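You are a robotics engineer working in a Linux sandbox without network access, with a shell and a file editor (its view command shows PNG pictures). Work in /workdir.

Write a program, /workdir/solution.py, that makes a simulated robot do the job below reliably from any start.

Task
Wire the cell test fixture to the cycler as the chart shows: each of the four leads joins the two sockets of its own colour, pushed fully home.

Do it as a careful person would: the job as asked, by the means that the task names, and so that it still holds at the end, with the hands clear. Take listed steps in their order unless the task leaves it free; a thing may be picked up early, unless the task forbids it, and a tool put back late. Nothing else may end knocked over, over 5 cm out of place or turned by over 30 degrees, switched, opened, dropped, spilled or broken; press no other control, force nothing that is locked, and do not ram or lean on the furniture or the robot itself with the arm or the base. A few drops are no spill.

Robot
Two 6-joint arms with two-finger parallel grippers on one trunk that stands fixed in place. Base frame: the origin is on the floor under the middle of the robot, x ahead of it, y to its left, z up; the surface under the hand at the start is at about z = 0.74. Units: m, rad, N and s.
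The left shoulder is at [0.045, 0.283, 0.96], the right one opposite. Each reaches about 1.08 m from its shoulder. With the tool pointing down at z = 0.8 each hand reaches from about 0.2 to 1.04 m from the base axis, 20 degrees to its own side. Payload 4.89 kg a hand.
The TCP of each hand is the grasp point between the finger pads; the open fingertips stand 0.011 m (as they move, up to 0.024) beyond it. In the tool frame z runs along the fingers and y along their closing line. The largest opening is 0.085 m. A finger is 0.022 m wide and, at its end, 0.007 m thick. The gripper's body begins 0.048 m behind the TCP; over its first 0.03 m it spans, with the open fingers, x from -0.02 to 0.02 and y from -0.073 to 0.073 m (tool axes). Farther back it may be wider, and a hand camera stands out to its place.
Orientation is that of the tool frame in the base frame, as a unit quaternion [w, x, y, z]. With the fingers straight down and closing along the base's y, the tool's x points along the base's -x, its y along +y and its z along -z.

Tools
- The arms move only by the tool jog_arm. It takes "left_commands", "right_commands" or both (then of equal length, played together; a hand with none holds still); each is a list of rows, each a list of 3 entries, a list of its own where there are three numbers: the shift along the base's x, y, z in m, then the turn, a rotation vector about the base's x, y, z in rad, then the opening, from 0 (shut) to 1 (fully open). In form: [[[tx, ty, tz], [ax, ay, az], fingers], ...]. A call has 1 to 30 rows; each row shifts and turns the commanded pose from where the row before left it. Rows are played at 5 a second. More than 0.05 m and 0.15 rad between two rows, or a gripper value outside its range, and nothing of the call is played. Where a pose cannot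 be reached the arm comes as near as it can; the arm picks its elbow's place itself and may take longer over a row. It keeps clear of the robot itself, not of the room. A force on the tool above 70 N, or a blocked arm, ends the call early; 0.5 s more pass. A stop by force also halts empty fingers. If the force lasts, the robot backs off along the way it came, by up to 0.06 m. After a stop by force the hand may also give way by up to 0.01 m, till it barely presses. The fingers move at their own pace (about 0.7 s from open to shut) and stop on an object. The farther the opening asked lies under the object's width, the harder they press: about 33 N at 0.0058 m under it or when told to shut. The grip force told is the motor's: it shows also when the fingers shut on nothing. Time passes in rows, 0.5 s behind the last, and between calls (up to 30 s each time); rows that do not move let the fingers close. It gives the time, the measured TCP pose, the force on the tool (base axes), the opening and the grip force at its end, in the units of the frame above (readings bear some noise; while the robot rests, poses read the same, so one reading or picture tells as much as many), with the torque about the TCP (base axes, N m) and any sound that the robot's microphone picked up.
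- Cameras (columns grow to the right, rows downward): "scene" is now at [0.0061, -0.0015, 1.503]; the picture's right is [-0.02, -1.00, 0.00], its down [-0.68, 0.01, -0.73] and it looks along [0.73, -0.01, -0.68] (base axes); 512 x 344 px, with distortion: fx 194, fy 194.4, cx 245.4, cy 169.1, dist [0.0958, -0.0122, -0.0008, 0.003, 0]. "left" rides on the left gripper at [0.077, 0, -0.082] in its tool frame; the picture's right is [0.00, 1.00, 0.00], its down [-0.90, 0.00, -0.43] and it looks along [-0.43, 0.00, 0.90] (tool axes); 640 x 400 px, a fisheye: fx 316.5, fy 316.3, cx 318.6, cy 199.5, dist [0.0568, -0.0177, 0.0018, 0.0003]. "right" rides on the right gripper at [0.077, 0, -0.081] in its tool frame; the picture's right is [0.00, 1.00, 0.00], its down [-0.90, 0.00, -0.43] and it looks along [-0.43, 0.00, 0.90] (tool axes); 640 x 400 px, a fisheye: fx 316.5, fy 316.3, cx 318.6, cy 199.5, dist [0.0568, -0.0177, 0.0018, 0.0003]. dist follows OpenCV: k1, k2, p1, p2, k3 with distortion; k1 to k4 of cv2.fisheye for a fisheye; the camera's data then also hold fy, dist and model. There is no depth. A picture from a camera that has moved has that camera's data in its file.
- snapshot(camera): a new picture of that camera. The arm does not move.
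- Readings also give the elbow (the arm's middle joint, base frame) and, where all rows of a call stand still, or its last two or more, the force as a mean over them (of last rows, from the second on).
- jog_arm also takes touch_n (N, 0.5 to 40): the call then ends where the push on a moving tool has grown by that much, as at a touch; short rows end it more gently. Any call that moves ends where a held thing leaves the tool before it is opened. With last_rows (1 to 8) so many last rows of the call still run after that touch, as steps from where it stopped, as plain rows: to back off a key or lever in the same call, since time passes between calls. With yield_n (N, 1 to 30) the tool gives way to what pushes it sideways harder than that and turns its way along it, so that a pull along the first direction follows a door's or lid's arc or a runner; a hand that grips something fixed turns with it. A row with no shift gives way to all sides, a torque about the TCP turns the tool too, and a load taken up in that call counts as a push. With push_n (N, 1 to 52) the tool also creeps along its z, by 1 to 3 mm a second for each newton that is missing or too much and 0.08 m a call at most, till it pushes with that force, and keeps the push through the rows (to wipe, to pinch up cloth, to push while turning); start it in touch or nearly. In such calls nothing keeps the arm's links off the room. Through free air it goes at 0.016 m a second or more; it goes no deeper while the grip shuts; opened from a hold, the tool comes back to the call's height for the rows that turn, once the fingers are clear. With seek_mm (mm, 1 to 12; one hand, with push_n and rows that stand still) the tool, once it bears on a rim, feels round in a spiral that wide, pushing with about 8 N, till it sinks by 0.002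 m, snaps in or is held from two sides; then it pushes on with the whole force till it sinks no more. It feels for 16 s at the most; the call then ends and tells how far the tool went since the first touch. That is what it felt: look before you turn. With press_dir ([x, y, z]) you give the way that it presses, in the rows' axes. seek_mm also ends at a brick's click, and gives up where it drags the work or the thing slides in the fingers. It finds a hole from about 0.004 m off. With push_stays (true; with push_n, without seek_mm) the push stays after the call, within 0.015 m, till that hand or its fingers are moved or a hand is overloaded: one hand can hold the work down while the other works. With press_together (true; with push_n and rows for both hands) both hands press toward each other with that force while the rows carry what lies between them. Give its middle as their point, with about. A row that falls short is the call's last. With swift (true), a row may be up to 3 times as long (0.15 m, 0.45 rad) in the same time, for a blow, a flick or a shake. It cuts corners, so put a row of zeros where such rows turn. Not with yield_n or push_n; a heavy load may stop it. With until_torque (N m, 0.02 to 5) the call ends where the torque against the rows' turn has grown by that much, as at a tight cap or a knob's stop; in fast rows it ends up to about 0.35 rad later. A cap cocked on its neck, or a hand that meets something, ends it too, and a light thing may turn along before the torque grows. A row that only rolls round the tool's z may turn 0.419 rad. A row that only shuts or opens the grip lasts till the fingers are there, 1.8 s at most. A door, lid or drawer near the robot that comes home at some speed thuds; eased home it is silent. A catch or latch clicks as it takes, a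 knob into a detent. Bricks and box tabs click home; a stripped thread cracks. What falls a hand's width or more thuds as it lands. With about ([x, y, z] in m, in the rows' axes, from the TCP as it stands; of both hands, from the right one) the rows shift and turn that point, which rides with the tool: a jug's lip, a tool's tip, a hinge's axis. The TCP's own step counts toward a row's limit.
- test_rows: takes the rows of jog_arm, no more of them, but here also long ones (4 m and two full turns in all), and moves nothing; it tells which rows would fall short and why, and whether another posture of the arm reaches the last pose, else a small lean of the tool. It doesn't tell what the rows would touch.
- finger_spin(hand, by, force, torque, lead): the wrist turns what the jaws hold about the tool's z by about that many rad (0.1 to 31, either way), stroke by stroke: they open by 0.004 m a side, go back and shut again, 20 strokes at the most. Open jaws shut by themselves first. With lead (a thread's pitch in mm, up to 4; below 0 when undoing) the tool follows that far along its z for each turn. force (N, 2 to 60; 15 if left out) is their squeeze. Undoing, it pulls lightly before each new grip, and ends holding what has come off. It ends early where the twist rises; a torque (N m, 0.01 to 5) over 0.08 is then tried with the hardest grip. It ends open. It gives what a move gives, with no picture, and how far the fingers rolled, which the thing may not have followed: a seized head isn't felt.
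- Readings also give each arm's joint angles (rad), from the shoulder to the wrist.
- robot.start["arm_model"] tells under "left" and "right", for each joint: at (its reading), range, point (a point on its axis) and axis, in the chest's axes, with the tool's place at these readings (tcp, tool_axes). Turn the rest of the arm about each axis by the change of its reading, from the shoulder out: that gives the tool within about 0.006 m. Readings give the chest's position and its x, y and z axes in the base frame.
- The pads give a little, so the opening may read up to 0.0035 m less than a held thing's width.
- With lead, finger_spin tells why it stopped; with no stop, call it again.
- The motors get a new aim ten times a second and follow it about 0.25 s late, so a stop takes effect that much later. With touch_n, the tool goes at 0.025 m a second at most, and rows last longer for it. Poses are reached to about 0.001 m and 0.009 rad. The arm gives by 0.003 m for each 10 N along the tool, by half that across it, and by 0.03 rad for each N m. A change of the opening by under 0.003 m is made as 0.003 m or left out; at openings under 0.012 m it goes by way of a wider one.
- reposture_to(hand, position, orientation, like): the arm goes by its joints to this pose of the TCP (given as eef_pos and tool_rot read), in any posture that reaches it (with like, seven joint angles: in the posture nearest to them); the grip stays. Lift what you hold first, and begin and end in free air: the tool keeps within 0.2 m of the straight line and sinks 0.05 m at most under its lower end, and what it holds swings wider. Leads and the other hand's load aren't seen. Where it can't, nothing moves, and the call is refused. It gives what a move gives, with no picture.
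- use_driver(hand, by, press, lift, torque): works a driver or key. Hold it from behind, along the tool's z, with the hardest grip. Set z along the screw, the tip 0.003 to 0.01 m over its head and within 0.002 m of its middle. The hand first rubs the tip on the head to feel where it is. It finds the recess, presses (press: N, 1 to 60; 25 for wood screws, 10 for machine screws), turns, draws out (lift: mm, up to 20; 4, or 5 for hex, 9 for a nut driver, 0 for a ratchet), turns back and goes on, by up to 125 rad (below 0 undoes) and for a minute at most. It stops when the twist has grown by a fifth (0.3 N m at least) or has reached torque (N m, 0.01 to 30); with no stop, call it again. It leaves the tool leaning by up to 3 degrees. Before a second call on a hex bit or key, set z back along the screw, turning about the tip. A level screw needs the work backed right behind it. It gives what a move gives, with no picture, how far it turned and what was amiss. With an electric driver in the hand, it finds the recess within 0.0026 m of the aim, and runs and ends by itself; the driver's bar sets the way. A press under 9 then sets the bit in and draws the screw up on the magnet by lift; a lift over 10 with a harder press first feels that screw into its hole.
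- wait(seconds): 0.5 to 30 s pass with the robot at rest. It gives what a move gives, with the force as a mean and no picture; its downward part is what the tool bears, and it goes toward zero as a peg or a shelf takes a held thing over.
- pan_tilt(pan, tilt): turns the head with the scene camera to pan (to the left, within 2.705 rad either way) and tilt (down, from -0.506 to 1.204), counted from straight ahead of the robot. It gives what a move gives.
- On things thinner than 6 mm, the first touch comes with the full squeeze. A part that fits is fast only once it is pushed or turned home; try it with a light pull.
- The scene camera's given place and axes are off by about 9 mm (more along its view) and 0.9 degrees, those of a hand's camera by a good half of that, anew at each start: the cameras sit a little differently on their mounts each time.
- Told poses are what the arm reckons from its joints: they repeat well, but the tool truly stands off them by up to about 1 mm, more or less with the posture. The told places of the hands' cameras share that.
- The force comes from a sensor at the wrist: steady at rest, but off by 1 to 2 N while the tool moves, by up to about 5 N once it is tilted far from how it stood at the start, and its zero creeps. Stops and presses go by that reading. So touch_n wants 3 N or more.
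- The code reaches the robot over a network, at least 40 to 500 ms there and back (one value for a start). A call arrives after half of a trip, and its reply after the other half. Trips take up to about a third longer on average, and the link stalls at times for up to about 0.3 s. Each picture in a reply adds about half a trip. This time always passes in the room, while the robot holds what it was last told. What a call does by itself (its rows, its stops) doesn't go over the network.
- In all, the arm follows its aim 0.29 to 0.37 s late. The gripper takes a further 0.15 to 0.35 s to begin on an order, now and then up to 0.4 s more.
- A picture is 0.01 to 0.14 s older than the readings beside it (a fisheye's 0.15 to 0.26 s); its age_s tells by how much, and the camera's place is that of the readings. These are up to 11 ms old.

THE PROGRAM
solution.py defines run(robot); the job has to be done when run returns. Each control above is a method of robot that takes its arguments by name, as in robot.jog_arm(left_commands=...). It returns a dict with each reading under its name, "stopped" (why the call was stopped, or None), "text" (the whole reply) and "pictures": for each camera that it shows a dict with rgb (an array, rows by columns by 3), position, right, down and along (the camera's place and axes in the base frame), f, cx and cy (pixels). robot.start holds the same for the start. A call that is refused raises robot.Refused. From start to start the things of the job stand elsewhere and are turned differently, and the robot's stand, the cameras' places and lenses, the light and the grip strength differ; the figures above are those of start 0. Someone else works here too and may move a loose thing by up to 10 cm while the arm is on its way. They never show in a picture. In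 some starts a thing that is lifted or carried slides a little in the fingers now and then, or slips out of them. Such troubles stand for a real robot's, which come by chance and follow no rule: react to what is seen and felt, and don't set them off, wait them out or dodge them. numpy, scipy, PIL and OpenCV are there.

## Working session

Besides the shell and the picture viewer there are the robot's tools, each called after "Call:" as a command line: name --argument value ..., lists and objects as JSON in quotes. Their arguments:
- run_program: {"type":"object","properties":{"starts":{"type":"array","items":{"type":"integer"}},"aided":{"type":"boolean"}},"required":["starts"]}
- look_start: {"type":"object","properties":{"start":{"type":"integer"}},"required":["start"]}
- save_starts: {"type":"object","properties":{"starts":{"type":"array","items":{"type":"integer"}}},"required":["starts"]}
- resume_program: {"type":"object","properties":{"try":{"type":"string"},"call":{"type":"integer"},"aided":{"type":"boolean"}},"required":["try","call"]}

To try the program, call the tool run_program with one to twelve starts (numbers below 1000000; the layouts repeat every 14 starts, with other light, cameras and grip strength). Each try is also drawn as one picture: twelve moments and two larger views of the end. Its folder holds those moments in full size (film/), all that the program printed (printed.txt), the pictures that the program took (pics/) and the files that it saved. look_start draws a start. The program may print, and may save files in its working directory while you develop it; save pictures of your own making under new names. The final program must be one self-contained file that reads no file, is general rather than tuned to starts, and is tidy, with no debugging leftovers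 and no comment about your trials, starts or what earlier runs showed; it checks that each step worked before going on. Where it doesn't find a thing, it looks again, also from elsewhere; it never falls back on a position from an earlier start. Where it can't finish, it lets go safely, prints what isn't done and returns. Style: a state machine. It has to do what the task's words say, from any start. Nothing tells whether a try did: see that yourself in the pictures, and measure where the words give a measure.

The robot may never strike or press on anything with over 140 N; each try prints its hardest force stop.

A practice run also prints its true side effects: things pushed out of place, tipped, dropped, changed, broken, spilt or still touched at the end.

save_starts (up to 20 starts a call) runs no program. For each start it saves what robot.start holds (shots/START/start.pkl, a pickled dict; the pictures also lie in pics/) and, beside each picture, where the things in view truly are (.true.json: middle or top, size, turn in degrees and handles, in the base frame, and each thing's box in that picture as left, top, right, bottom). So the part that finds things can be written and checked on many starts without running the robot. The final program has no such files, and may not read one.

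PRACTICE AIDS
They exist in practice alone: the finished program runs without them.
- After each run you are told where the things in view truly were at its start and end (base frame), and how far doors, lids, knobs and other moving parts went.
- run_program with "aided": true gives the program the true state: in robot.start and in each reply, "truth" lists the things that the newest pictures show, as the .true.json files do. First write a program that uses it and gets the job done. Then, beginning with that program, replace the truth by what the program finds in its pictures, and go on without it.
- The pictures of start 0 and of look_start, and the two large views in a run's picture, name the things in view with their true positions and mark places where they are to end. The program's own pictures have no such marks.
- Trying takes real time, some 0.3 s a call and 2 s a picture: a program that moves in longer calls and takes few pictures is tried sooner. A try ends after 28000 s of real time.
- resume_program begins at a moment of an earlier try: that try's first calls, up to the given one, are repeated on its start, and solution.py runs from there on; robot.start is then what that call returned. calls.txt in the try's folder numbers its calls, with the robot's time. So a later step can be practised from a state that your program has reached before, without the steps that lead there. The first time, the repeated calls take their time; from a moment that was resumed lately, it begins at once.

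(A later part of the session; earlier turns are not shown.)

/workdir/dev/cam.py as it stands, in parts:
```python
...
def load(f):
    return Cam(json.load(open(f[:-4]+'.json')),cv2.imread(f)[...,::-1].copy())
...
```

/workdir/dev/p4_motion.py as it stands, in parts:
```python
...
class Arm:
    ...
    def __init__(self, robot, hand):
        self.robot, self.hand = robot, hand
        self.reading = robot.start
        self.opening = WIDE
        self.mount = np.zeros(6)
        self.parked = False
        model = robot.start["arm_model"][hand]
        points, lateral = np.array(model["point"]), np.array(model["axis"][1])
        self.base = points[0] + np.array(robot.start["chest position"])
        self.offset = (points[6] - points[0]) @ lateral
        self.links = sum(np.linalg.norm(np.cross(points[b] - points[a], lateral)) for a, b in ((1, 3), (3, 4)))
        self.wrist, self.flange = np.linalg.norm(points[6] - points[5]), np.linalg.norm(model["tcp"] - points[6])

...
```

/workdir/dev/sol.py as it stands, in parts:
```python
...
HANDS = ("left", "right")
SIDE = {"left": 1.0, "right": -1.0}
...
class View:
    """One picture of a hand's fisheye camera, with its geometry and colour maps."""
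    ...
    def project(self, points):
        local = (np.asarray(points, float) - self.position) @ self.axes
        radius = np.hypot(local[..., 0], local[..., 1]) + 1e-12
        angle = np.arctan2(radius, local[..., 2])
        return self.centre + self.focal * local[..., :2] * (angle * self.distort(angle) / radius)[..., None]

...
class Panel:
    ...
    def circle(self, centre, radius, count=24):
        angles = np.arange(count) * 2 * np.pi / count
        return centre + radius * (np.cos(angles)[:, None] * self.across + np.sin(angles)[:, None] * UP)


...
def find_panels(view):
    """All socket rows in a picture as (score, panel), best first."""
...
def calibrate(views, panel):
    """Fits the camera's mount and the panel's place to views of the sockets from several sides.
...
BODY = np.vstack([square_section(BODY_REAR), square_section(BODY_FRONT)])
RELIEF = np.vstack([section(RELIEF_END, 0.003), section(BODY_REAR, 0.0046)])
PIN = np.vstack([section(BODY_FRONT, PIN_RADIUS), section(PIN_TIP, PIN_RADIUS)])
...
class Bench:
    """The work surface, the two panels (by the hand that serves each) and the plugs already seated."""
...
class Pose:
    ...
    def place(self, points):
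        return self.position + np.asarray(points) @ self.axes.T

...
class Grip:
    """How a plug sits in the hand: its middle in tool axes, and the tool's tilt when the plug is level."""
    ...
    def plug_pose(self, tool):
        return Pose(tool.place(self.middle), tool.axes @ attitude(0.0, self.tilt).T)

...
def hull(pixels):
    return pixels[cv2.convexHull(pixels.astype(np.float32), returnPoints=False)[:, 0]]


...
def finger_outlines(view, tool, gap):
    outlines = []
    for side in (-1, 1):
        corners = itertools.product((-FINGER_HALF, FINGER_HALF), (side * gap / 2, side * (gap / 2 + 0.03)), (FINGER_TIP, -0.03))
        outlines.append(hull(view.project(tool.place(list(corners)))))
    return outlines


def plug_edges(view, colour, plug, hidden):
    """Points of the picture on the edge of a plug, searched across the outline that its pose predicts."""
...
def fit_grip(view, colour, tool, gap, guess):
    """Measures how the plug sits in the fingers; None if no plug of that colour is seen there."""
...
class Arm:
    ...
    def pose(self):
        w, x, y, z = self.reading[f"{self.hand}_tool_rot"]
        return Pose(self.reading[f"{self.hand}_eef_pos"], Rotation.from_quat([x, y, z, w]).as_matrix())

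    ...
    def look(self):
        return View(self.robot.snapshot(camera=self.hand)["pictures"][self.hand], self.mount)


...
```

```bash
            if cost > best_cost or np.linalg.norm(place - plug.middle) < 0.035:
                continue
            rotation = turn(swing * UP)
            pose = Pose(place + rotation @ (grasp.pose.position - plug.middle), rotation @ grasp.pose.axes)
            again = Grasp(Plug(plug.colour, place, yaw, 1.0), bench.z).pose
            if min(carrier.spare_reach(pose), taker.spare_reach(again)) < 0.03:
                continue
            if min(bench.fixed_gap(end.place(HAND_POINTS)) for end in (pose, again)) < 0.015:
                continue
            points, _, _ = plane_grid(place, heading(yaw), heading(yaw + np.pi / 2), 0.034, 0.002)
            cost += 30.0 * (1.0 - view.sample(free, points).mean())
            if cost < best_cost:
                best, best_cost = pose, cost
    return best
EOF
cat > dev/p5_job.py <<'EOF'


# ---------------------------------------------------------------- the job

PIN_LENGTH = PIN_TIP - BODY_FRONT
STANDOFF = 0.025
HOME_FORCE = 28.0
MAX_PICKS = 45


class Job:
    """The state machine: each state is a method that returns the next one, or None at the end."""

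    def __init__(self, robot):
        self.arms = {hand: Arm(robot, hand) for hand in HANDS}
        self.arm = self.arms["right"]
        self.bench = None
        self.overview = None
        self.grasp = self.grip = self.target = None
        self.picks = self.empty_looks = self.aims = self.reseats = self.inspections = 0
        self.failures = []

    def run(self):
        state = self.survey
        while state:
            state = state()

    # -- helpers

    @property
    def colour(self):
        return self.grasp.plug.colour

    @property
    def panel(self):
        return self.bench.panels[self.target]

    def height(self, above):
        return (self.bench.z if self.bench else BENCH_Z) + above

    def travel(self, pose):
        return self.arm.travel(pose, self.height(0.135))

    def park(self, arm):
        if not arm.parked:
            arm.parked = arm.travel(Pose([0.47, 0.47 * SIDE[arm.hand], self.height(0.26)], attitude(0.0, 0.0)), self.height(0.135))

    def use(self, hand):
        """Gives the room over the bench to one arm."""
        for arm in self.arms.values():
            if arm.hand != hand:
                self.park(arm)
        self.arm = self.arms[hand]

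    def fail(self, reason):
        """Notes a failed pick, so that the next choice prefers another plug or another way."""
        print(f"{self.colour} plug: {reason}")
        self.failures.append((self.arm.hand, self.grasp.plug))

    def holds_plug(self):
        return 0.011 < self.arm.gap < 0.0148

    def depth_in(self, hole):
        """How deep the pin's tip is in the socket, by the arm's reading."""
        return (self.grip.tip(self.arm.pose) - hole) @ self.panel.inward

    # -- states

    def survey(self):
        """Each hand finds its panel, and calibrates its camera on the sockets."""
        panels = {}
        for hand in HANDS:
            self.use(hand)
            for side, back in ((0.15, 0.0), (0.25, 0.08), (0.05, 0.08), (0.15, -0.06)):
                self.travel(looking_at(np.array([0.87 - back, SIDE[hand] * side, self.height(SOCKET_HEIGHT)]), 0.0, np.radians(28), 0.42))
                rows = [panel for _, panel in find_panels(self.arm.look())]
                if len(rows) < 2:
                    continue
                panel = max(rows, key=lambda row: SIDE[hand] * row.middle[1])
                views = []
                for yaw, tilt, distance in ((0, 30, 0.32), (-40, 25, 0.23), (0, 8, 0.23), (0, 33, 0.21), (40, 25, 0.23)):
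                    self.arm.move(looking_at(panel.middle, panel.yaw + np.radians(yaw), np.radians(tilt), distance))
                    views.append(self.arm.look())
                result = calibrate(views, panel)
                if result:
                    self.arm.mount, panels[hand] = result
                    break
            else:
                print(f"The sockets on the {hand} were not found.")
                return self.finish
        self.bench = Bench(panels)
        return self.choose

    def choose(self):
        """Looks over the bench and picks the next plug, its socket and the hand that takes it."""
        if len(self.bench.seated) == 2 * len(COLOURS):
            return self.inspect
        if self.picks >= MAX_PICKS or self.empty_looks >= 6:
            return self.finish
        if self.empty_looks:
            self.use(HANDS[self.empty_looks % 2])
        middle = np.mean([panel.middle for panel in self.bench.panels.values()], axis=0)
        side = SIDE[self.arm.hand] * (0.05 + 0.09 * (self.empty_looks // 2))
        centre = np.array([middle[0] - 0.09, middle[1] + side, self.bench.z])
        self.arm.opening = WIDE if self.arm.pose.position[2] > self.height(0.1) else self.arm.opening
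        self.travel(looking_at(centre, 0.0, np.radians(5), 0.38))
        if self.arm.opening != WIDE:
            self.arm.set_fingers(WIDE)
        view = self.overview = self.arm.look()
        plugs = [plug for colour in COLOURS if self.bench.open_sockets(colour)
                 for plug in self.bench.find_plugs(view, colour, middle - [0.1, 0.0, 0.0], 0.48)]
        options = []
        for plug, arm in itertools.product(plugs, self.arms.values()):
            grasp = plan_grasp(self.bench, arm, view, plug, [other for other in plugs if other is not plug])
            if grasp is None:
                continue
            wanted = self.bench.open_sockets(plug.colour)
            target = arm.hand if arm.hand in wanted else wanted[0]
            relay = 4.0 if target != arm.hand and grasp.direct else 0.0
            tried = sum(hand == arm.hand and other.colour == plug.colour and np.linalg.norm(other.middle - plug.middle) < 0.02
                        for hand, other in self.failures)
            order = 60.0 * self.bench.depth(plug.middle) - 3.0 * (len(wanted) == 1) - 3.0 * arm.spare_reach(grasp.pose)
            options.append((grasp.cost + relay + 5.0 * tried + order, arm.hand, target, grasp))
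        if not options:
            self.empty_looks += 1
            return self.choose
        self.empty_looks = 0
        self.picks += 1
        _, hand, self.target, self.grasp = min(options, key=lambda option: option[0])
        self.use(hand)
        return self.approach

    def approach(self):
        """Hovers over the plug and corrects the grasp from close by, until plug and hand agree."""
        self.arm.opening = AJAR
        for attempt in range(4):
            hover = self.grasp.pose.shifted(HOVER * UP)
            if not (self.travel(hover) if attempt == 0 else self.arm.move(hover)):
                self.fail("its place was not reached")
                return self.choose
            view, old = self.arm.look(), self.grasp.plug
            plugs = [plug for colour in COLOURS if self.bench.open_sockets(colour)
                     for plug in self.bench.find_plugs(view, colour, old.middle, 0.07)]
            same = [plug for plug in plugs if plug.colour == old.colour and np.linalg.norm(plug.middle - old.middle) < 0.02]
            if not same:
                self.fail("it is not where it was seen")
                return self.choose
            grasp = plan_grasp(self.bench, self.arm, view, same[0], [plug for plug in plugs if plug is not same[0]])
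            if grasp is None:
                self.fail("there is no room for the fingers")
                return self.choose
            swing = Rotation.from_matrix(grasp.pose.axes @ self.grasp.pose.axes.T).magnitude()
            self.grasp = grasp
            if swing < 0.4:
                break
        return self.take

    def take(self):
        """Lowers the fingers to the bench beside the plug and shuts them."""
        arm, pose = self.arm, self.grasp.pose
        arm.move(pose.shifted(HOVER * UP), pose.shifted(0.02 * UP), step=0.02)
        arm.move(pose.shifted(-0.0035 * UP), step=0.003, touch_n=4)
        raised = arm.pose.position[2] - pose.position[2]
        if raised > 0.005 or np.linalg.norm((arm.pose.position - pose.position)[:2]) > 0.004:
            self.fail("the fingers met something above the bench")
            return self.choose
        arm.jog(arm.rows(0.0012 * UP))
        arm.set_fingers(SHUT)
        if not self.holds_plug():
            self.fail(f"the fingers shut to {1000 * arm.gap:.1f} mm")
            arm.set_fingers(AJAR)
            return self.choose
        self.grip, self.aims, self.reseats = self.grasp.grip, 0, 0
        self.grip.middle += arm.pose.axes.T @ ((pose.position[2] - arm.pose.position[2]) * UP)
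        return self.carry if self.grasp.direct and self.target == arm.hand else self.relay

    def carry_to(self, pose):
        """Lifts the plug a little, keeps it off the panels and lowers it to a pose; stops if the lead pulls."""
        cruise = self.height(0.095)
        lifted = self.arm.pose.at_height(cruise)
        back = max(0.0, 0.075 - self.bench.depth(lifted.position))
        way = [lifted] + ([lifted.shifted(-back * self.panel.inward)] if back > 0.005 else [])
        return self.arm.move(*way, pose.at_height(cruise), pose, touch_n=9)

    def relay(self):
        """Lays the plug where the hand that serves its socket can grasp it well."""
        pose = plan_resting_place(self.bench, self.overview, self.grasp, self.arm, self.arms[self.target])
        if pose is None:
            self.fail("there is no free place for it")
        elif not self.carry_to(pose.shifted(0.012 * UP)):
            print(f"{self.colour} plug: the carry ended early")
        return self.set_down

    def set_down(self):
        """Lowers whatever the fingers hold to the bench, and lets go."""
        arm = self.arm
        if arm.gap > 0.002:
            here = arm.pose
            if here.position[2] > self.height(0.045):
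                here = here.shifted(-max(0.0, 0.085 - self.bench.depth(here.position)) * self.panel.inward)
                arm.move(here, touch_n=9)
            arm.move(here.at_height(self.height(0.02)), step=0.004, touch_n=4)
        arm.set_fingers(AJAR)
        return self.choose

    def carry(self):
        """Brings the plug before its socket."""
        if self.carry_to(self.grip.tool_pose(self.panel.socket(self.colour) - STANDOFF * self.panel.inward, self.panel.yaw)) \
                and self.holds_plug():
            return self.aim
        self.fail("the carry ended early")
        return self.set_down

    def aim(self):
        """Measures the plug in the fingers and the hole in one picture, and lines them up."""
        arm, panel = self.arm, self.panel
        self.aims += 1
        view = arm.look()
        grip = fit_grip(view, self.colour, arm.pose, arm.gap, self.grip) if self.holds_plug() else None
        if grip is None or self.aims > 7:
            self.fail("it is not seen in the fingers" if grip is None else "it does not go in")
            return self.set_down
        if not np.radians(3) < grip.tilt < np.radians(28) or grip.overhang < 0.002 or grip.middle[2] > FINGER_TIP + 0.002:
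            print(f"{self.colour} plug: it has slid in the fingers and is taken anew")
            return self.set_down
        self.grip = grip
        hole = find_hole(view, panel, self.colour)
        self.hole = panel.socket(self.colour) if hole is None else hole
        pose = grip.tool_pose(self.hole - STANDOFF * panel.inward, panel.yaw)
        swing = Rotation.from_matrix(pose.axes @ arm.pose.axes.T).magnitude()
        if self.aims < 6 and (swing > 0.08 or np.linalg.norm(pose.position - arm.pose.position) > 0.005):
            arm.move(pose, touch_n=9)
            return self.aim
        return self.enter

    def enter(self):
        """Feeds the pin into the hole with a light push, feeling round for it if it meets the rim."""
        arm, panel = self.arm, self.panel
        near = self.grip.tool_pose(self.hole - 0.005 * panel.inward, panel.yaw)
        arm.move(near, step=0.008, touch_n=9)
        if np.linalg.norm(arm.pose.position - near.position) > 0.0005:
            arm.move(near, touch_n=9)
        arm.jog(arm.rows(0.013 * panel.inward, step=0.0015), touch_n=10)
        if self.depth_in(self.hole) < 0.003 and self.holds_plug():
            arm.jog(arm.rows() * 3, push_n=12, seek_mm=4, press_dir=panel.inward.tolist())
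        if self.depth_in(self.hole) > 0.003 and self.holds_plug():
            return self.push
        print(f"{self.colour} plug: the pin missed the hole")
        arm.move(arm.pose.shifted(-STANDOFF * panel.inward), step=0.008)
        return self.aim

    def push(self):
        """Pushes straight on until the plug stands against a firm force, then lets go."""
        arm, inward = self.arm, self.panel.inward
        for _ in range(3):
            before = self.depth_in(self.hole)
            left = max(0.0, PIN_LENGTH - before)
            firm = not arm.jog(arm.rows((left + 0.013) * inward, step=0.0012), touch_n=HOME_FORCE + arm.force @ inward)
            if not firm:
                arm.jog(arm.rows(0.0003 * (arm.force @ inward) * inward, step=0.003))
            if not firm or self.depth_in(self.hole) - before < 0.0006:
                break
        arm.set_fingers(AJAR)
        return self.check

    def check(self):
        """Looks at the released plug: home, standing out or fallen."""
        arm, panel = self.arm, self.panel
        above = Grasp(Plug(self.colour, panel.socket(self.colour) - BODY_FRONT * panel.inward, panel.yaw, 1.0), 0.0)
        arm.move(arm.pose.shifted(0.025 * UP - 0.004 * panel.inward), step=0.012)
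        view = arm.look()
        out = standing_out(view, panel, self.colour, finger_outlines(view, arm.pose, arm.gap))
        if out is None:
            self.fail("it is not seen in its socket")
            return self.choose
        print(f"{self.colour} plug is in the {self.target} panel, {1000 * out:.1f} mm from home")
        self.bench.seated.add((self.target, self.colour))
        return self.choose

    def inspect(self):
        return self.finish

    def finish(self):
        """Lets go, clears the bench of both hands and reports."""
        for arm in (self.arm, *self.arms.values()):
            if arm.opening == SHUT:
                arm.set_fingers(AJAR)
            self.park(arm)
        seated = self.bench.seated if self.bench else set()
        missing = [f"{colour} on the {hand}" for colour in COLOURS for hand in HANDS if (hand, colour) not in seated]
        print("Not done: " + ", ".join(missing) + "." if missing else "All four leads are plugged in.")


def run(robot):
    Job(robot).run()
EOF
cat > dev/p9_dev.py <<'EOF'


# ---- dev layer
import pickle, time, traceback
class _Rec:
    def __init__(s,r): s._r=r; s.start=r.start; s.Refused=r.Refused; s.log=[('start',{},dict(r.start))]
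    def __getattr__(s,n):
        f=getattr(s._r,n)
        def g(**k):
            r=f(**k); q=dict(r)
            q['pictures']={c:{**p,'rgb':cv2.imencode('.png',p['rgb'])[1].tobytes()} for c,p in r['pictures'].items()}
            s.log.append((n,k,q))
            if n=='jog_arm':
                h='left' if 'left_commands' in k else 'right'
                o={a:(round(b,1) if not isinstance(b,list) else '') for a,b in k.items() if 'commands' not in a}
                extra=[l[:150] for l in r['text'].split('\n') if l.split(':')[0] not in r and not l.startswith('stopped')]
                if o or r['stopped'] or extra: print('    #%d %.0fs'%(len(s.log)-1,r['clock']),h[0],o,r[h+'_eef_pos'],r[h+'_force'],r[h+'_finger_gap'],(r['stopped'] or '')[:70],*extra)
            return r
        return g
def run(robot):
    rec=_Rec(robot); job=Job(rec); state=job.survey; np.set_printoptions(suppress=True,precision=1)
    try:
        while state:
            n=state.__name__; state=state(); info=''
            if n=='survey' and job.bench: info=[(p.middle*1000,round(np.degrees(p.yaw),2)) for p in job.bench.panels.values()]
            if n in('choose','approach') and job.grasp:
                g=job.grasp; info='%s %s->%s at %s yaw %.0f sc %.2f | along %.0f twist %.0f tilt %.0f lean %.0f cost %.1f'%(g.plug.colour,job.arm.hand,job.target,g.plug.middle[:2]*1000,np.degrees(g.plug.yaw),g.plug.score,g.along*1000,*np.degrees([g.twist,g.tilt,g.lean]),g.cost)
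            if n in('take','aim') and job.grip: info='grip %s tilt %.1f gap %.1f'%(job.grip.middle*1000,np.degrees(job.grip.tilt),job.arm.gap*1000)
            if n=='aim' and getattr(job,'hole',None) is not None: info+=' hole %s'%((job.hole-job.panel.socket(job.colour))*1000)
            if n in('enter','push'): info='depth %.1f'%(1000*job.depth_in(job.hole))
            print('  [%s #%d]'%(n,len(rec.log)-1),info)
    except Exception: traceback.print_exc(); print(traceback.format_exc())
    finally: pickle.dump(rec.log,open('log.pkl','wb'))
EOF
cat > dev/build.sh <<'EOF'
#!/bin/bash
cd /workdir; cat dev/p[1-5]_*.py > dev/sol.py
if [ "$1" = final ]; then cp dev/sol.py solution.py; else cat dev/sol.py dev/p9_dev.py > solution.py; fi
python3 -c "import ast;ast.parse(open('solution.py').read())"
EOF
chmod +x dev/build.sh; dev/build.sh
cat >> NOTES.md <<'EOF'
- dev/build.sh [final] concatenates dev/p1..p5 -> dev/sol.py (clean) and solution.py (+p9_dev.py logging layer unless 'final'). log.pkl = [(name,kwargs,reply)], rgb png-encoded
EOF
cat > dev/t6.py <<'EOF'
from sol import *
import pickle,json,time,types
np.set_printoptions(suppress=True,precision=1,linewidth=150)
PX={0:(.845,.155),1:(.845,.205),2:(.895,.205),3:(.895,.205),4:(.845,.105),5:(.895,.105),6:(.845,.255),7:(.845,.105),8:(.845,.255),9:(.895,.205),10:(.845,.155),11:(.895,.105),12:(.895,.155),13:(.845,.155)}
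class V:
    maps={'mat':None}
import sol; sol.clutter=lambda *a:0.0
for s in range(14):
    st=pickle.load(open(f'../shots/{s}/start.pkl','rb')); rb=types.SimpleNamespace(start=st)
    arms={h:Arm(rb,h) for h in HANDS}; x,y=PX[s]
    b=Bench({'left':Panel([x,y,.786],0,COLOURS),'right':Panel([x,y-.31,.786],0,COLOURS)})
    plugs=[Plug(t['name'].split()[0],np.array(t['centre']),wrap(np.radians(t['yaw']+90)),1) for t in json.load(open(f'../shots/{s}/pics/000_scene.true.json'))['things'] if 'plug' in t['name']]
    o=[];t=time.time()
    for p in plugs:
        r=[]
        for h in HANDS:
            g=plan_grasp(b,arms[h],None,p,[q for q in plugs if q is not p])
            r.append('X' if g is None else 'ok' if g.cost<.01 else '%s%d/%d/%d'%('' if g.direct else 'R',*np.round(np.degrees([g.twist,g.tilt,g.lean]))))
        o.append(p.colour[:3]+' '+','.join(r))
    g=Grasp(plugs[0],.74).grip
    print(s,' | '.join(o),'spare',[round(1000*min(arms[h].spare_reach(g.tool_pose(b.panels[h].slot(i)+[.02,0,0],0)) for i in range(4))) for h in HANDS],round(time.time()-t,1))
print(g.middle*1000,g.overhang)
EOF
cd dev; python3 t6.py
```

```text
0 blu ok,ok | blu ok,ok | red ok,ok | red ok,ok | yel ok,ok | yel ok,ok | bla ok,ok | bla ok,ok spare [155, 155] 0.4
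1 blu ok,ok | blu ok,ok | red ok,ok | red 20/18/0,R0/11/16 | yel ok,ok | yel ok,ok | bla ok,ok | bla ok,ok spare [174, 132] 0.4
2 blu ok,ok | blu ok,ok | red ok,ok | red ok,ok | yel ok,ok | yel ok,ok | bla ok,ok | bla ok,ok spare [127, 87] 0.4
3 blu ok,ok | blu ok,ok | red ok,ok | red ok,ok | yel ok,ok | yel ok,ok | bla ok,ok | bla ok,ok spare [127, 87] 0.4
4 blu ok,ok | blu ok,ok | red ok,ok | red ok,ok | yel ok,ok | yel ok,ok | bla R-180/18/0,-20/6/0 | bla R-160/18/0,R-150/18/0 spare [132, 174] 0.5
5 blu ok,ok | blu ok,ok | red ok,ok | red R0/11/16,R0/11/16 | yel ok,ok | yel ok,ok | bla ok,ok | bla ok,ok spare [87, 127] 0.4
6 blu ok,ok | blu ok,ok | red ok,ok | red R0/11/16,R0/11/16 | yel ok,ok | yel ok,ok | bla ok,ok | bla ok,ok spare [191, 108] 0.4
7 blu ok,ok | blu ok,ok | red ok,ok | red 10/18/0,10/18/0 | yel ok,ok | yel ok,ok | bla ok,ok | bla ok,ok spare [132, 174] 0.4
8 blu ok,ok | blu ok,ok | red ok,ok | red R0/11/0,R0/11/0 | yel ok,ok | yel ok,ok | bla ok,ok | bla R-20/18/-16,R-20/18/-16 spare [191, 107] 0.6
9 blu ok,ok | blu ok,ok | red 10/6/0,10/6/0 | red R20/11/8,R20/11/8 | yel ok,ok | yel ok,ok | bla ok,ok | bla R0/6/-16,R0/6/-16 spare [127, 87] 0.5
10 blu ok,ok | blu ok,ok | red ok,ok | red ok,ok | yel ok,ok | yel ok,ok | bla ok,ok | bla ok,ok spare [155, 155] 0.4
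11 blu ok,ok | blu ok,ok | red ok,ok | red ok,ok | yel ok,ok | yel ok,ok | bla R0/6/0,ok | bla R-150/18/0,R0/6/-16 spare [87, 127] 0.4
12 blu ok,ok | blu ok,ok | red 0/6/0,10/6/0 | red R150/11/0,R150/11/0 | yel ok,ok | yel ok,ok | bla ok,ok | bla ok,ok spare [108, 108] 0.5
13 blu ok,ok | blu ok,ok | red ok,ok | red ok,ok | yel ok,ok | yel ok,ok | bla ok,ok | bla -10/18/0,-10/18/0 spare [154, 154] 0.4
[-7.4  0.  22.8] 0.008638184062970171
```

```bash
cd /workdir; python3 - <<'EOF'
s=open('dev/p4_motion.py').read()
s=s.replace('''        points, lateral = np.array(model["point"]), np.array(model["axis"][1])
''','''        points, axes = np.array(model["point"]), np.array(model["axis"])
        lateral = axes[1]
''')
s=s.replace('''self.wrist, self.flange = np.linalg.norm(points[6] - points[5]), np.linalg.norm(model["tcp"] - points[6])''',
'''self.wrist, self.flange = abs((points[6] - points[5]) @ axes[5]), abs((model["tcp"] - points[5]) @ axes[6])''')
open('dev/p4_motion.py','w').write(s)
EOF
dev/build.sh; cd dev; python3 t6.py | sed 's/blu ok,ok | //g; s/yel ok,ok | //g'
```

```text
0 red ok,ok | red ok,ok | bla ok,ok | bla ok,ok spare [130, 129] 0.4
1 red ok,30/18/0 | red 20/18/0,R0/6/16 | bla ok,ok | bla ok,ok spare [150, 106] 0.4
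2 red ok,ok | red ok,R0/11/8 | bla -10/6/0,ok | bla R-180/18/0,ok spare [102, 62] 0.4
3 red ok,ok | red ok,ok | bla ok,ok | bla -30/18/0,ok spare [103, 62] 0.4
4 red ok,ok | red ok,ok | bla R-180/18/0,-20/6/0 | bla R-160/18/0,R-150/18/0 spare [106, 150] 0.6
5 red ok,ok | red R0/11/16,R0/11/16 | bla ok,ok | bla -30/11/0,ok spare [62, 102] 0.5
6 blu ok,0/6/0 | red ok,R-180/11/0 | red R0/11/16,R150/18/0 | bla ok,ok | bla ok,ok spare [167, 81] 0.5
7 red ok,ok | red 10/18/0,10/18/0 | yel 0/6/0,ok | yel R-180/11/0,ok | bla 0/6/0,ok | bla R-180/11/0,ok spare [106, 149] 0.4
8 red ok,R-180/11/0 | red R0/11/0,R-180/11/0 | bla ok,ok | bla R-20/18/-16,R-20/18/-16 spare [167, 81] 0.6
9 blu ok,20/11/0 | red 10/6/0,R-180/11/0 | red R20/11/8,R-170/6/-8 | bla 0/6/0,ok | bla R0/6/-16,R0/6/-16 spare [102, 62] 0.6
10 red ok,ok | red ok,ok | bla ok,ok | bla ok,ok spare [130, 130] 0.4
11 red ok,ok | red ok,ok | bla R-180/18/0,ok | bla R-150/18/0,R0/6/-16 spare [62, 102] 0.5
12 red 0/6/0,R-180/11/0 | red R150/11/0,R150/11/0 | bla -20/6/0,ok | bla R-180/11/0,ok spare [83, 83] 0.5
13 red ok,ok | red ok,ok | bla 0/6/0,ok | bla R-10/11/-8,-10/18/0 spare [129, 129] 0.4
[-7.4  0.  22.8] 0.008638184062970171
```

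Call:
run_program --starts '[0]' --aided true

```text
start 0: the program ran to its end; ended at 993 s after 452 calls; force stops 0; side effects: none; picture: runs/007_start0/film.png
truly, at the start (base frame, m): blue test lead middle [0.63, 0.27, 0.742]; blue banana plug middle [0.605, 0.093, 0.746], turned 179.0 degrees; blue banana plug middle [0.649, 0.093, 0.746], turned 179.0 degrees; red test lead middle [0.769, 0.241, 0.743]; red banana plug middle [0.695, 0.091, 0.746], turned 143.0 degrees; red banana plug middle [0.73, 0.065, 0.746], turned 143.0 degrees; yellow test lead middle [0.676, -0.219, 0.742]; yellow banana plug middle [0.622, -0.047, 0.746], turned 10.0 degrees; yellow banana plug middle [0.666, -0.042, 0.746], turned 9.0 degrees; black test lead middle [0.707, -0.249, 0.745]; black banana plug middle [0.72, -0.069, 0.746], turned -9.0 degrees; black banana plug middle [0.76, -0.082, 0.746], turned -15.0 degrees
truly, at the end (base frame, m): blue test lead middle [0.696, -0.022, 0.765]; blue banana plug middle [0.826, 0.08, 0.786], turned -90.0 degrees; red test lead middle [0.76, 0.04, 0.765]; red banana plug middle [0.821, -0.079, 0.787], turned -93.0 degrees; red banana plug middle [0.832, 0.18, 0.786], turned -83.0 degrees; yellow test lead middle [0.716, 0.05, 0.769]; yellow banana plug middle [0.826, 0.23, 0.785], turned -91.0 degrees; yellow banana plug middle [0.827, -0.13, 0.786], turned -90.0 degrees; black test lead middle [0.682, -0.047, 0.757]; black banana plug middle [0.822, 0.131, 0.785], turned -92.0 degrees
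   0.2 -0.6]
    #422 930s r {'touch_n': 9} [0.7985, -0.0798, 0.8018] [-0.8, 0.2, 0.1] 0.0128 
    #423 932s r {'touch_n': 10} [0.811, -0.0799, 0.8025] [-1.0, -0.7, 1.7] 0.0128 
  [enter #423] depth 7.7
    #424 935s r {'touch_n': np.float64(27.0)} [0.8134, -0.0795, 0.8026] [-3.4, -0.8, 2.4] 0.0128 stopped in row 11 (right hand): the force on the tool changed by as mu
    #425 937s r {'touch_n': np.float64(24.6)} [0.8138, -0.0795, 0.8023] [-0.9, -0.5, -0.1] 0.0128 stopped in row 9 (right hand): the force on the tool changed by as muc
  [push #426] depth 11.4
red plug is in the right panel, 11.3 mm from home
  [check #428] 
  [choose #432] red left->left at [731.  159.5] yaw 28 sc 0.84 | along -8 twist 0 tilt 11 lean 0 cost 11.9
  [approach #434] red left->left at [728.  158.5] yaw 28 sc 0.96 | along -8 twist 0 tilt 11 lean 0 cost 8.2
    #436 958s l {'touch_n': 4} [0.7182, 0.1529, 0.7648] [-0.2, 0.2, 1.2] 0.028 stopped in row 10 (left hand): the force on the tool changed by as muc
  [take #438] grip [-7.5  0.  21.9] tilt 11.0 gap 12.8
    #439 968s l {'touch_n': 9} [0.7777, 0.1786, 0.8057] [-1.7, -1.0, 0.2] 0.0128 
  [carry #439] 
    #441 969s l {'touch_n': 9} [0.7818, 0.1796, 0.8038] [-1.0, -1.3, 0.6] 0.0128 
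  [aim #441] grip [-3.7 -0.4 18.6] tilt 9.9 gap 12.8 hole [ 0.  -0.2  0.2]
  [aim #442] grip [-2.5 -0.5 17.3] tilt 11.9 gap 12.8 hole [ 0.  -0.2  0.2]
    #443 971s l {'touch_n': 9} [0.8034, 0.1798, 0.8018] [-2.5, 0.0, -0.4] 0.0128 
    #444 973s l {'touch_n': 9} [0.8035, 0.1798, 0.8022] [-1.0, -0.1, -0.4] 0.0128 
    #445 974s l {'touch_n': 10} [0.8037, 0.1797, 0.8022] [-1.7, 0.2, -0.2] 0.0128 stopped in row 5 (left hand): the force on the tool changed by as much
    #446 981s l {'push_n': 12, 'seek_mm': 4, 'press_dir': ''} [0.818, 0.1787, 0.8057] [-3.0, -1.0, 0.7] 0.0128 stopped in row 3 (left hand): it sank and bears again, or is held from
  [enter #446] depth 9.5
    #447 984s l {'touch_n': np.float64(25.0)} [0.8211, 0.1787, 0.8059] [-7.9, 0.9, 1.9] 0.0128 stopped in row 11 (left hand): the force on the tool changed by as muc
    #448 986s l {'touch_n': np.float64(20.1)} [0.8212, 0.1787, 0.8059] [-5.7, 0.1, 1.5] 0.0128 stopped in row 8 (left hand): the force on the tool changed by as much
  [push #449] depth 12.4
red plug is in the left panel, 1.8 mm from home
  [check #451] 
  [choose #451] red left->left at [728.  158.5] yaw 28 sc 0.96 | along -8 twist 0 tilt 11 lean 0 cost 8.2
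  [inspect #451] 
All four leads are plugged in.
  [finish #452]
```

```bash
cd /workdir; head -75 runs/007_start0/printed.txt | cut -c1-190 | sed 's/: the force on the tool.*//'; grep -v '^ ' runs/007_start0/printed.txt
```

```text
  [survey #26] [(array([843.6, 154.3, 785.5]), np.float64(0.13)), (array([ 846.3, -155.4,  786.5]), np.float64(0.02))]
  [choose #28] black right->right at [762. -83.] yaw 73 sc 1.06 | along -8 twist 0 tilt 11 lean 0 cost 0.0
  [approach #30] black right->right at [761.5 -81.5] yaw 75 sc 1.05 | along -8 twist 0 tilt 11 lean 0 cost 0.0
    #32 46s r {'touch_n': 4} [0.7583, -0.093, 0.7652] [-1.0, 0.7, 1.3] 0.028 stopped in row 9 (right hand)
  [take #34] grip [-7.5  0.  22.1] tilt 11.0 gap 12.8
    #35 59s r {'touch_n': 9} [0.7802, -0.2312, 0.8073] [-0.1, -0.3, 0.2] 0.0128 
  [carry #35] 
    #37 61s r {'touch_n': 9} [0.7833, -0.2296, 0.8013] [0.1, -0.2, 0.3] 0.0128 
  [aim #37] grip [-5.8 -0.1 17. ] tilt 10.5 gap 12.8 hole [0. 0. 0.]
  [aim #38] grip [-5.8 -0.1 17. ] tilt 10.5 gap 12.8 hole [-0.   0.2 -0.2]
    #39 63s r {'touch_n': 9} [0.803, -0.23, 0.8023] [-0.8, 0.0, -0.5] 0.0128 
    #40 64s r {'touch_n': 10} [0.8031, -0.2299, 0.8025] [-0.7, 0.1, -0.3] 0.0128 stopped in row 4 (right hand)
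    #41 71s r {'push_n': 12, 'seek_mm': 4, 'press_dir': ''} [0.8192, -0.2292, 0.8066] [0.7, -0.4, -1.1] 0.0128 stopped in row 3 (right hand): it sank and bears again, or is held fro
  [enter #41] depth 10.3
    #42 74s r {'touch_n': np.float64(28.7)} [0.8212, -0.2292, 0.8067] [-3.3, -0.3, 1.0] 0.0128 stopped in row 11 (right hand)
    #43 76s r {'touch_n': np.float64(24.7)} [0.8212, -0.2292, 0.8067] [-4.0, -0.7, 2.3] 0.0128 stopped in row 8 (right hand)
  [push #44] depth 13.0
black plug is in the right panel, 1.9 mm from home
  [check #46] 
  [choose #50] black left->left at [ 719.  -134.5] yaw 68 sc 1.08 | along -8 twist 0 tilt 11 lean 0 cost 0.0
  [approach #52] black left->left at [ 715.5 -133.5] yaw 68 sc 1.10 | along -8 twist 0 tilt 11 lean 0 cost 0.0
    #54 100s l {'touch_n': 4} [0.7113, -0.1443, 0.765] [-0.5, 0.3, 3.0] 0.028 
  [take #56] grip [-7.6 -0.  21.3] tilt 11.0 gap 12.8
    #57 118s l {'touch_n': 9} [0.7778, 0.1299, 0.8044] [-0.2, -0.7, 0.1] 0.0131 
  [carry #57] 
  [aim #58] grip [-7.2 -0.5 20.5] tilt 8.2 gap 13.1 hole [0.  0.  0.2]
    #59 120s l {'touch_n': 9} [0.7991, 0.1296, 0.8048] [-1.5, -1.0, -0.1] 0.0128 
    #60 122s l {'touch_n': 10} [0.8034, 0.1294, 0.8053] [-2.8, -0.3, 0.0] 0.0128 stopped in row 7 (left hand)
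    #61 128s l {'push_n': 12, 'seek_mm': 4, 'press_dir': ''} [0.8105, 0.1293, 0.8079] [-3.5, 0.0, -0.7] 0.0128 stopped in row 3 (left hand): it sank and bears again, or is held from
  [enter #61] depth 5.9
    #62 130s l {'touch_n': np.float64(24.5)} [0.8108, 0.1291, 0.8078] [-2.4, 0.0, -2.1] 0.0128 stopped in row 9 (left hand)
  [push #63] depth 6.1
black plug is in the left panel, 12.7 mm from home
  [check #65] 
  [choose #68] red left->left at [729.  65.] yaw -127 sc 1.11 | along -8 twist 0 tilt 11 lean 0 cost 0.1
  [approach #70] red left->left at [727.5  64. ] yaw -127 sc 1.07 | along -8 twist 0 tilt 11 lean 0 cost 0.0
    #72 150s l {'touch_n': 4} [0.7344, 0.0732, 0.7652] [-0.5, -0.5, 0.1] 0.0285 stopped in row 9 (left hand)
  [take #74] grip [-7.5  0.  22. ] tilt 11.0 gap 13.1
    #75 162s l {'touch_n': 9} [0.7781, 0.1794, 0.8061] [-1.7, -0.8, 0.3] 0.0131 
  [carry #75] 
red plug: it has slid in the fingers and is taken anew
  [aim #76] grip [-7.5  0.  22. ] tilt 11.0 gap 13.1 hole [  0.1 -50.    0.2]
    #77 165s l {'touch_n': 9} [0.7583, 0.1795, 0.8055] [0.8, -1.2, 0.1] 0.0131 
    #78 168s l {'touch_n': 4} [0.7599, 0.1803, 0.7667] [-0.6, -0.2, 1.6] 0.0131 stopped in row 13 (left hand)
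  [set_down #79] 
  [choose #83] yellow right->right at [664.5 -42.5] yaw 98 sc 0.98 | along -8 twist 0 tilt 11 lean 0 cost 0.0
  [approach #85] yellow right->right at [667.  -40.5] yaw 100 sc 0.98 | along -8 twist 0 tilt 11 lean 0 cost 0.0
    #87 189s r {'touch_n': 4} [0.6692, -0.0515, 0.7651] [-0.4, 0.0, 3.5] 0.0285 
  [take #89] grip [-7.5  0.  21.8] tilt 11.0 gap 12.8
    #90 202s r {'touch_n': 9} [0.7799, -0.1301, 0.8051] [-0.1, -0.3, 0.9] 0.0131 
  [carry #90] 
  [aim #91] grip [-5.3  0.1 17.4] tilt 11.1 gap 13.1 hole [-0.   0.4  0.2]
    #92 204s r {'touch_n': 9} [0.8034, -0.1304, 0.8023] [-1.0, 0.0, 0.6] 0.0131 
    #93 205s r {'touch_n': 9} [0.8035, -0.1296, 0.8028] [-0.6, -0.6, 0.0] 0.0131 
    #94 207s r {'touch_n': 10} [0.8046, -0.1296, 0.803] [-1.5, 0.2, -0.4] 0.0131 stopped in row 5 (right hand)
    #95 213s r {'push_n': 12, 'seek_mm': 4, 'press_dir': ''} [0.8162, -0.1295, 0.8064] [-2.5, -0.3, -0.5] 0.0128 stopped in row 3 (right hand): it sank and bears again, or is held fro
  [enter #95] depth 7.3
    #96 215s r {'touch_n': np.float64(25.5)} [0.817, -0.1291, 0.8066] [-1.7, -0.1, -0.9] 0.0128 stopped in row 9 (right hand)
    #97 217s r {'touch_n': np.float64(26.3)} [0.8171, -0.1289, 0.8065] [-4.5, -0.4, -0.6] 0.0128 stopped in row 8 (right hand)
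  [push #98] depth 9.3
yellow plug is in the right panel, 7.0 mm from home
  [check #100] 
  [choose #104] yellow left->left at [623.5 -45.5] yaw 100 sc 1.00 | along -8 twist 0 tilt 11 lean 0 cost 0.0
  [approach #106] yellow left->left at [620.5 -45. ] yaw 100 sc 0.94 | along -8 twist 0 tilt 11 lean 0 cost 0.0
    #108 239s l {'touch_n': 4} [0.6224, -0.0565, 0.7652] [-0.6, -0.1, 1.7] 0.0275 stopped in row 9 (left hand)
  [take #110] grip [-7.5 -0.  22.1] tilt 11.0 gap 12.8
    #111 259s l {'touch_n': 9} [0.7765, 0.2287, 0.806] [-1.6, -0.2, 1.3] 0.0131 
  [carry #111] 
yellow plug: it has slid in the fingers and is taken anew
  [aim #112] grip [-7.5 -0.  22.1] tilt 11.0 gap 13.1 hole [   2.9 -359.3    1.1]
    #113 261s l {'touch_n': 9} [0.7588, 0.2284, 0.8061] [-0.4, -0.5, 0.2] 0.0131 
    #114 264s l {'touch_n': 4} [0.7596, 0.2287, 0.7691] [-0.5, -0.6, 1.9] 0.0128 stopped in row 12 (left hand)
  [set_down #115] 
  [choose #118] yellow left->left at [774.5 237.5] yaw 33 sc 0.92 | along -8 twist 0 tilt 11 lean 0 cost 8.3
  [approach #120] yellow left->left at [775.5 235. ] yaw 36 sc 0.95 | along -8 twist 0 tilt 11 lean 0 cost 5.9
black plug is in the right panel, 1.9 mm from home
black plug is in the left panel, 12.7 mm from home
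red plug: it has slid in the fingers and is taken anew
yellow plug is in the right panel, 7.0 mm from home
yellow plug: it has slid in the fingers and is taken anew
yellow plug: it has slid in the fingers and is taken anew
yellow plug: it has slid in the fingers and is taken anew
yellow plug: it has slid in the fingers and is taken anew
yellow plug: it has slid in the fingers and is taken anew
yellow plug: it has slid in the fingers and is taken anew
yellow plug: it has slid in the fingers and is taken anew
yellow plug: it has slid in the fingers and is taken anew
yellow plug: it has slid in the fingers and is taken anew
yellow plug is in the left panel, 7.4 mm from home
blue plug is in the left panel, 7.8 mm from home
red plug: it has slid in the fingers and is taken anew
red plug: the fingers shut to 17.6 mm
red plug: the fingers shut to 17.3 mm
red plug: the fingers shut to 17.6 mm
red plug: the fingers shut to 16.8 mm
blue plug is in the right panel, 1.4 mm from home
red plug: the fingers shut to 16.8 mm
red plug: the fingers shut to 16.8 mm
red plug: the fingers shut to 17.3 mm
red plug: the fingers shut to 16.3 mm
red plug: it is not where it was seen
red plug is in the right panel, 11.3 mm from home
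red plug is in the left panel, 1.8 mm from home
All four leads are plugged in.
```

```bash
cd /workdir
cat > dev/lg.py <<'EOF'
import pickle,re,sys,types
sys.path.insert(0,'/workdir/dev')
from sol import *
np.set_printoptions(suppress=True,precision=1,linewidth=170)
class Log:
    def __init__(s,name):
        s.name=name; s.log=pickle.load(open(f'/workdir/runs/{name}/log.pkl','rb')); s.text=open(f'/workdir/runs/{name}/printed.txt').read()
        s.mount={}; s.panels={}
        for h in HANDS:
            idx=[i for i,(n,k,r) in enumerate(s.log) if n=='snapshot' and k['camera']==h][:6]
            vs=[View(s.pic(i)) for i in idx]
            p=max([p for _,p in find_panels(vs[0])],key=lambda p:SIDE[h]*p.middle[1])
            s.mount[h],s.panels[h]=calibrate(vs[1:],p)
        s.bench=Bench(s.panels)
    def hand(s,i): return s.log[i][1]['camera']
    def pic(s,i):
        p=dict(s.log[i][2]['pictures'][s.hand(i)]); p['rgb']=cv2.imdecode(np.frombuffer(p['rgb'],np.uint8),1); return p
    def view(s,i): return View(s.pic(i),s.mount[s.hand(i)])
    def reading(s,i):
        while 'clock' not in s.log[i][2]: i-=1
        return s.log[i][2]
    def tool(s,i,h=None):
        h=h or s.hand(i); r=s.reading(i); w,x,y,z=r[h+'_tool_rot']
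        return Pose(r[h+'_eef_pos'],Rotation.from_quat([x,y,z,w]).as_matrix()),r[h+'_finger_gap']
    def snaps(s,state):
        "(snapshot index, colour, target, grip at take) for snapshots made in a state"
        out=[];prev=0;col=tg=grip=None
        for m in re.finditer(r'\[(\w+) #(\d+)\] ?(.*)',s.text):
            n,i,info=m.group(1),int(m.group(2)),m.group(3)
            if n=='choose' and info: col=info.split()[0]; tg=info.split()[1].split('>')[1]
            if n=='take' and info.startswith('grip'):
                g=re.match(r'grip \[(.*?)\] tilt ([-\d.]+)',info); grip=Grip(np.array(g.group(1).split(),float)/1000,np.radians(float(g.group(2))))
            if n==state: out+=[(j,col,tg,grip) for j in range(prev+1,i+1) if s.log[j][0]=='snapshot']
            prev=i
        return out
def zoom(view,box,sc,polys=(),pts=(),label='',gamma=0.8):
    x0,y0,x1,y1=box; im=cv2.resize(np.clip(255*(view.rgb[y0:y1,x0:x1]/255)**gamma,0,255).astype(np.uint8),None,fx=sc,fy=sc,interpolation=cv2.INTER_CUBIC)
    T=lambda p:np.round(((np.array(p)-[x0,y0]+.5)*sc-.5)*16).astype(np.int32)
    for p,c in polys: cv2.polylines(im,[T(p)],True,c,1,cv2.LINE_AA,4)
    for p,c in pts:
        for q in T(p): cv2.circle(im,tuple(int(a) for a in q),16,c,-1,cv2.LINE_AA,4)
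    cv2.putText(im,label,(2,12),0,0.42,(255,255,0),1); return im
def sheet(ims,cols,out='/workdir/view/a.png'):
    ims=list(ims)
    while len(ims)%cols: ims.append(ims[0]*0)
    cv2.imwrite(out,np.vstack([np.hstack(ims[i:i+cols]) for i in range(0,len(ims),cols)])[...,::-1])
EOF
cat > dev/t7.py <<'EOF'
from lg import *
L=Log('007_start0'); ims=[]
for i,col,tg,g in L.snaps('aim'):
    if i not in (36,58,76,91,112) and len(ims)<5: continue
    v=L.view(i); tool,gap=L.tool(i); f=fit_grip(v,col,tool,gap,g)
    print(i,col,g.middle*1000,f and (f.middle*1000,np.degrees(f.tilt).round(1)))
    hid=finger_outlines(v,tool,gap)
    polys=[(hull(v.project(g.plug_pose(tool).place(P))),(255,255,255)) for P in (BODY,RELIEF,PIN)]+[(h,(255,0,255)) for h in hid]
    pts=[(plug_edges(v,col,(f or g).plug_pose(tool),hid),(0,255,255))]
    u=int(v.project(tool.place(g.middle))[0])
    ims.append(zoom(v,(u-30,205,u+30,345),5,polys,pts,str(i)))
    if len(ims)==10: break
sheet(ims,5)
EOF
cd dev; python3 t7.py
```

```text
36 black [-7.5  0.  22.1] (array([-5.7, -0.1, 17. ]), np.float64(10.5))
58 black [-7.6 -0.  21.3] (array([-7.2, -0.5, 20.5]), np.float64(8.2))
76 red [-7.5  0.  22. ] (array([-5.6, -0. , 22.2]), np.float64(2.4))
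91 yellow [-7.5  0.  21.8] (array([-5.3,  0.1, 17.4]), np.float64(11.1))
112 yellow [-7.5 -0.  22.1] (array([ 1. , -0.4, 14.3]), np.float64(13.6))
126 yellow [-6.9  0.  25.4] (array([ 2.2, -0.6, 15.7]), np.float64(15.9))
140 yellow [-7.2 -0.  23.4] (array([ 1. , -0.5, 15.5]), np.float64(13.4))
154 yellow [-7.  -0.  24.9] (array([ 1.4, -0.6, 15.8]), np.float64(15.5))
168 yellow [-7.1  0.  24.4] (array([ 0.9, -0.3, 15.9]), np.float64(14.2))
182 yellow [-7.6 -0.  21.3] (array([-1.3, -0.4, 15.4]), np.float64(11.9))
```

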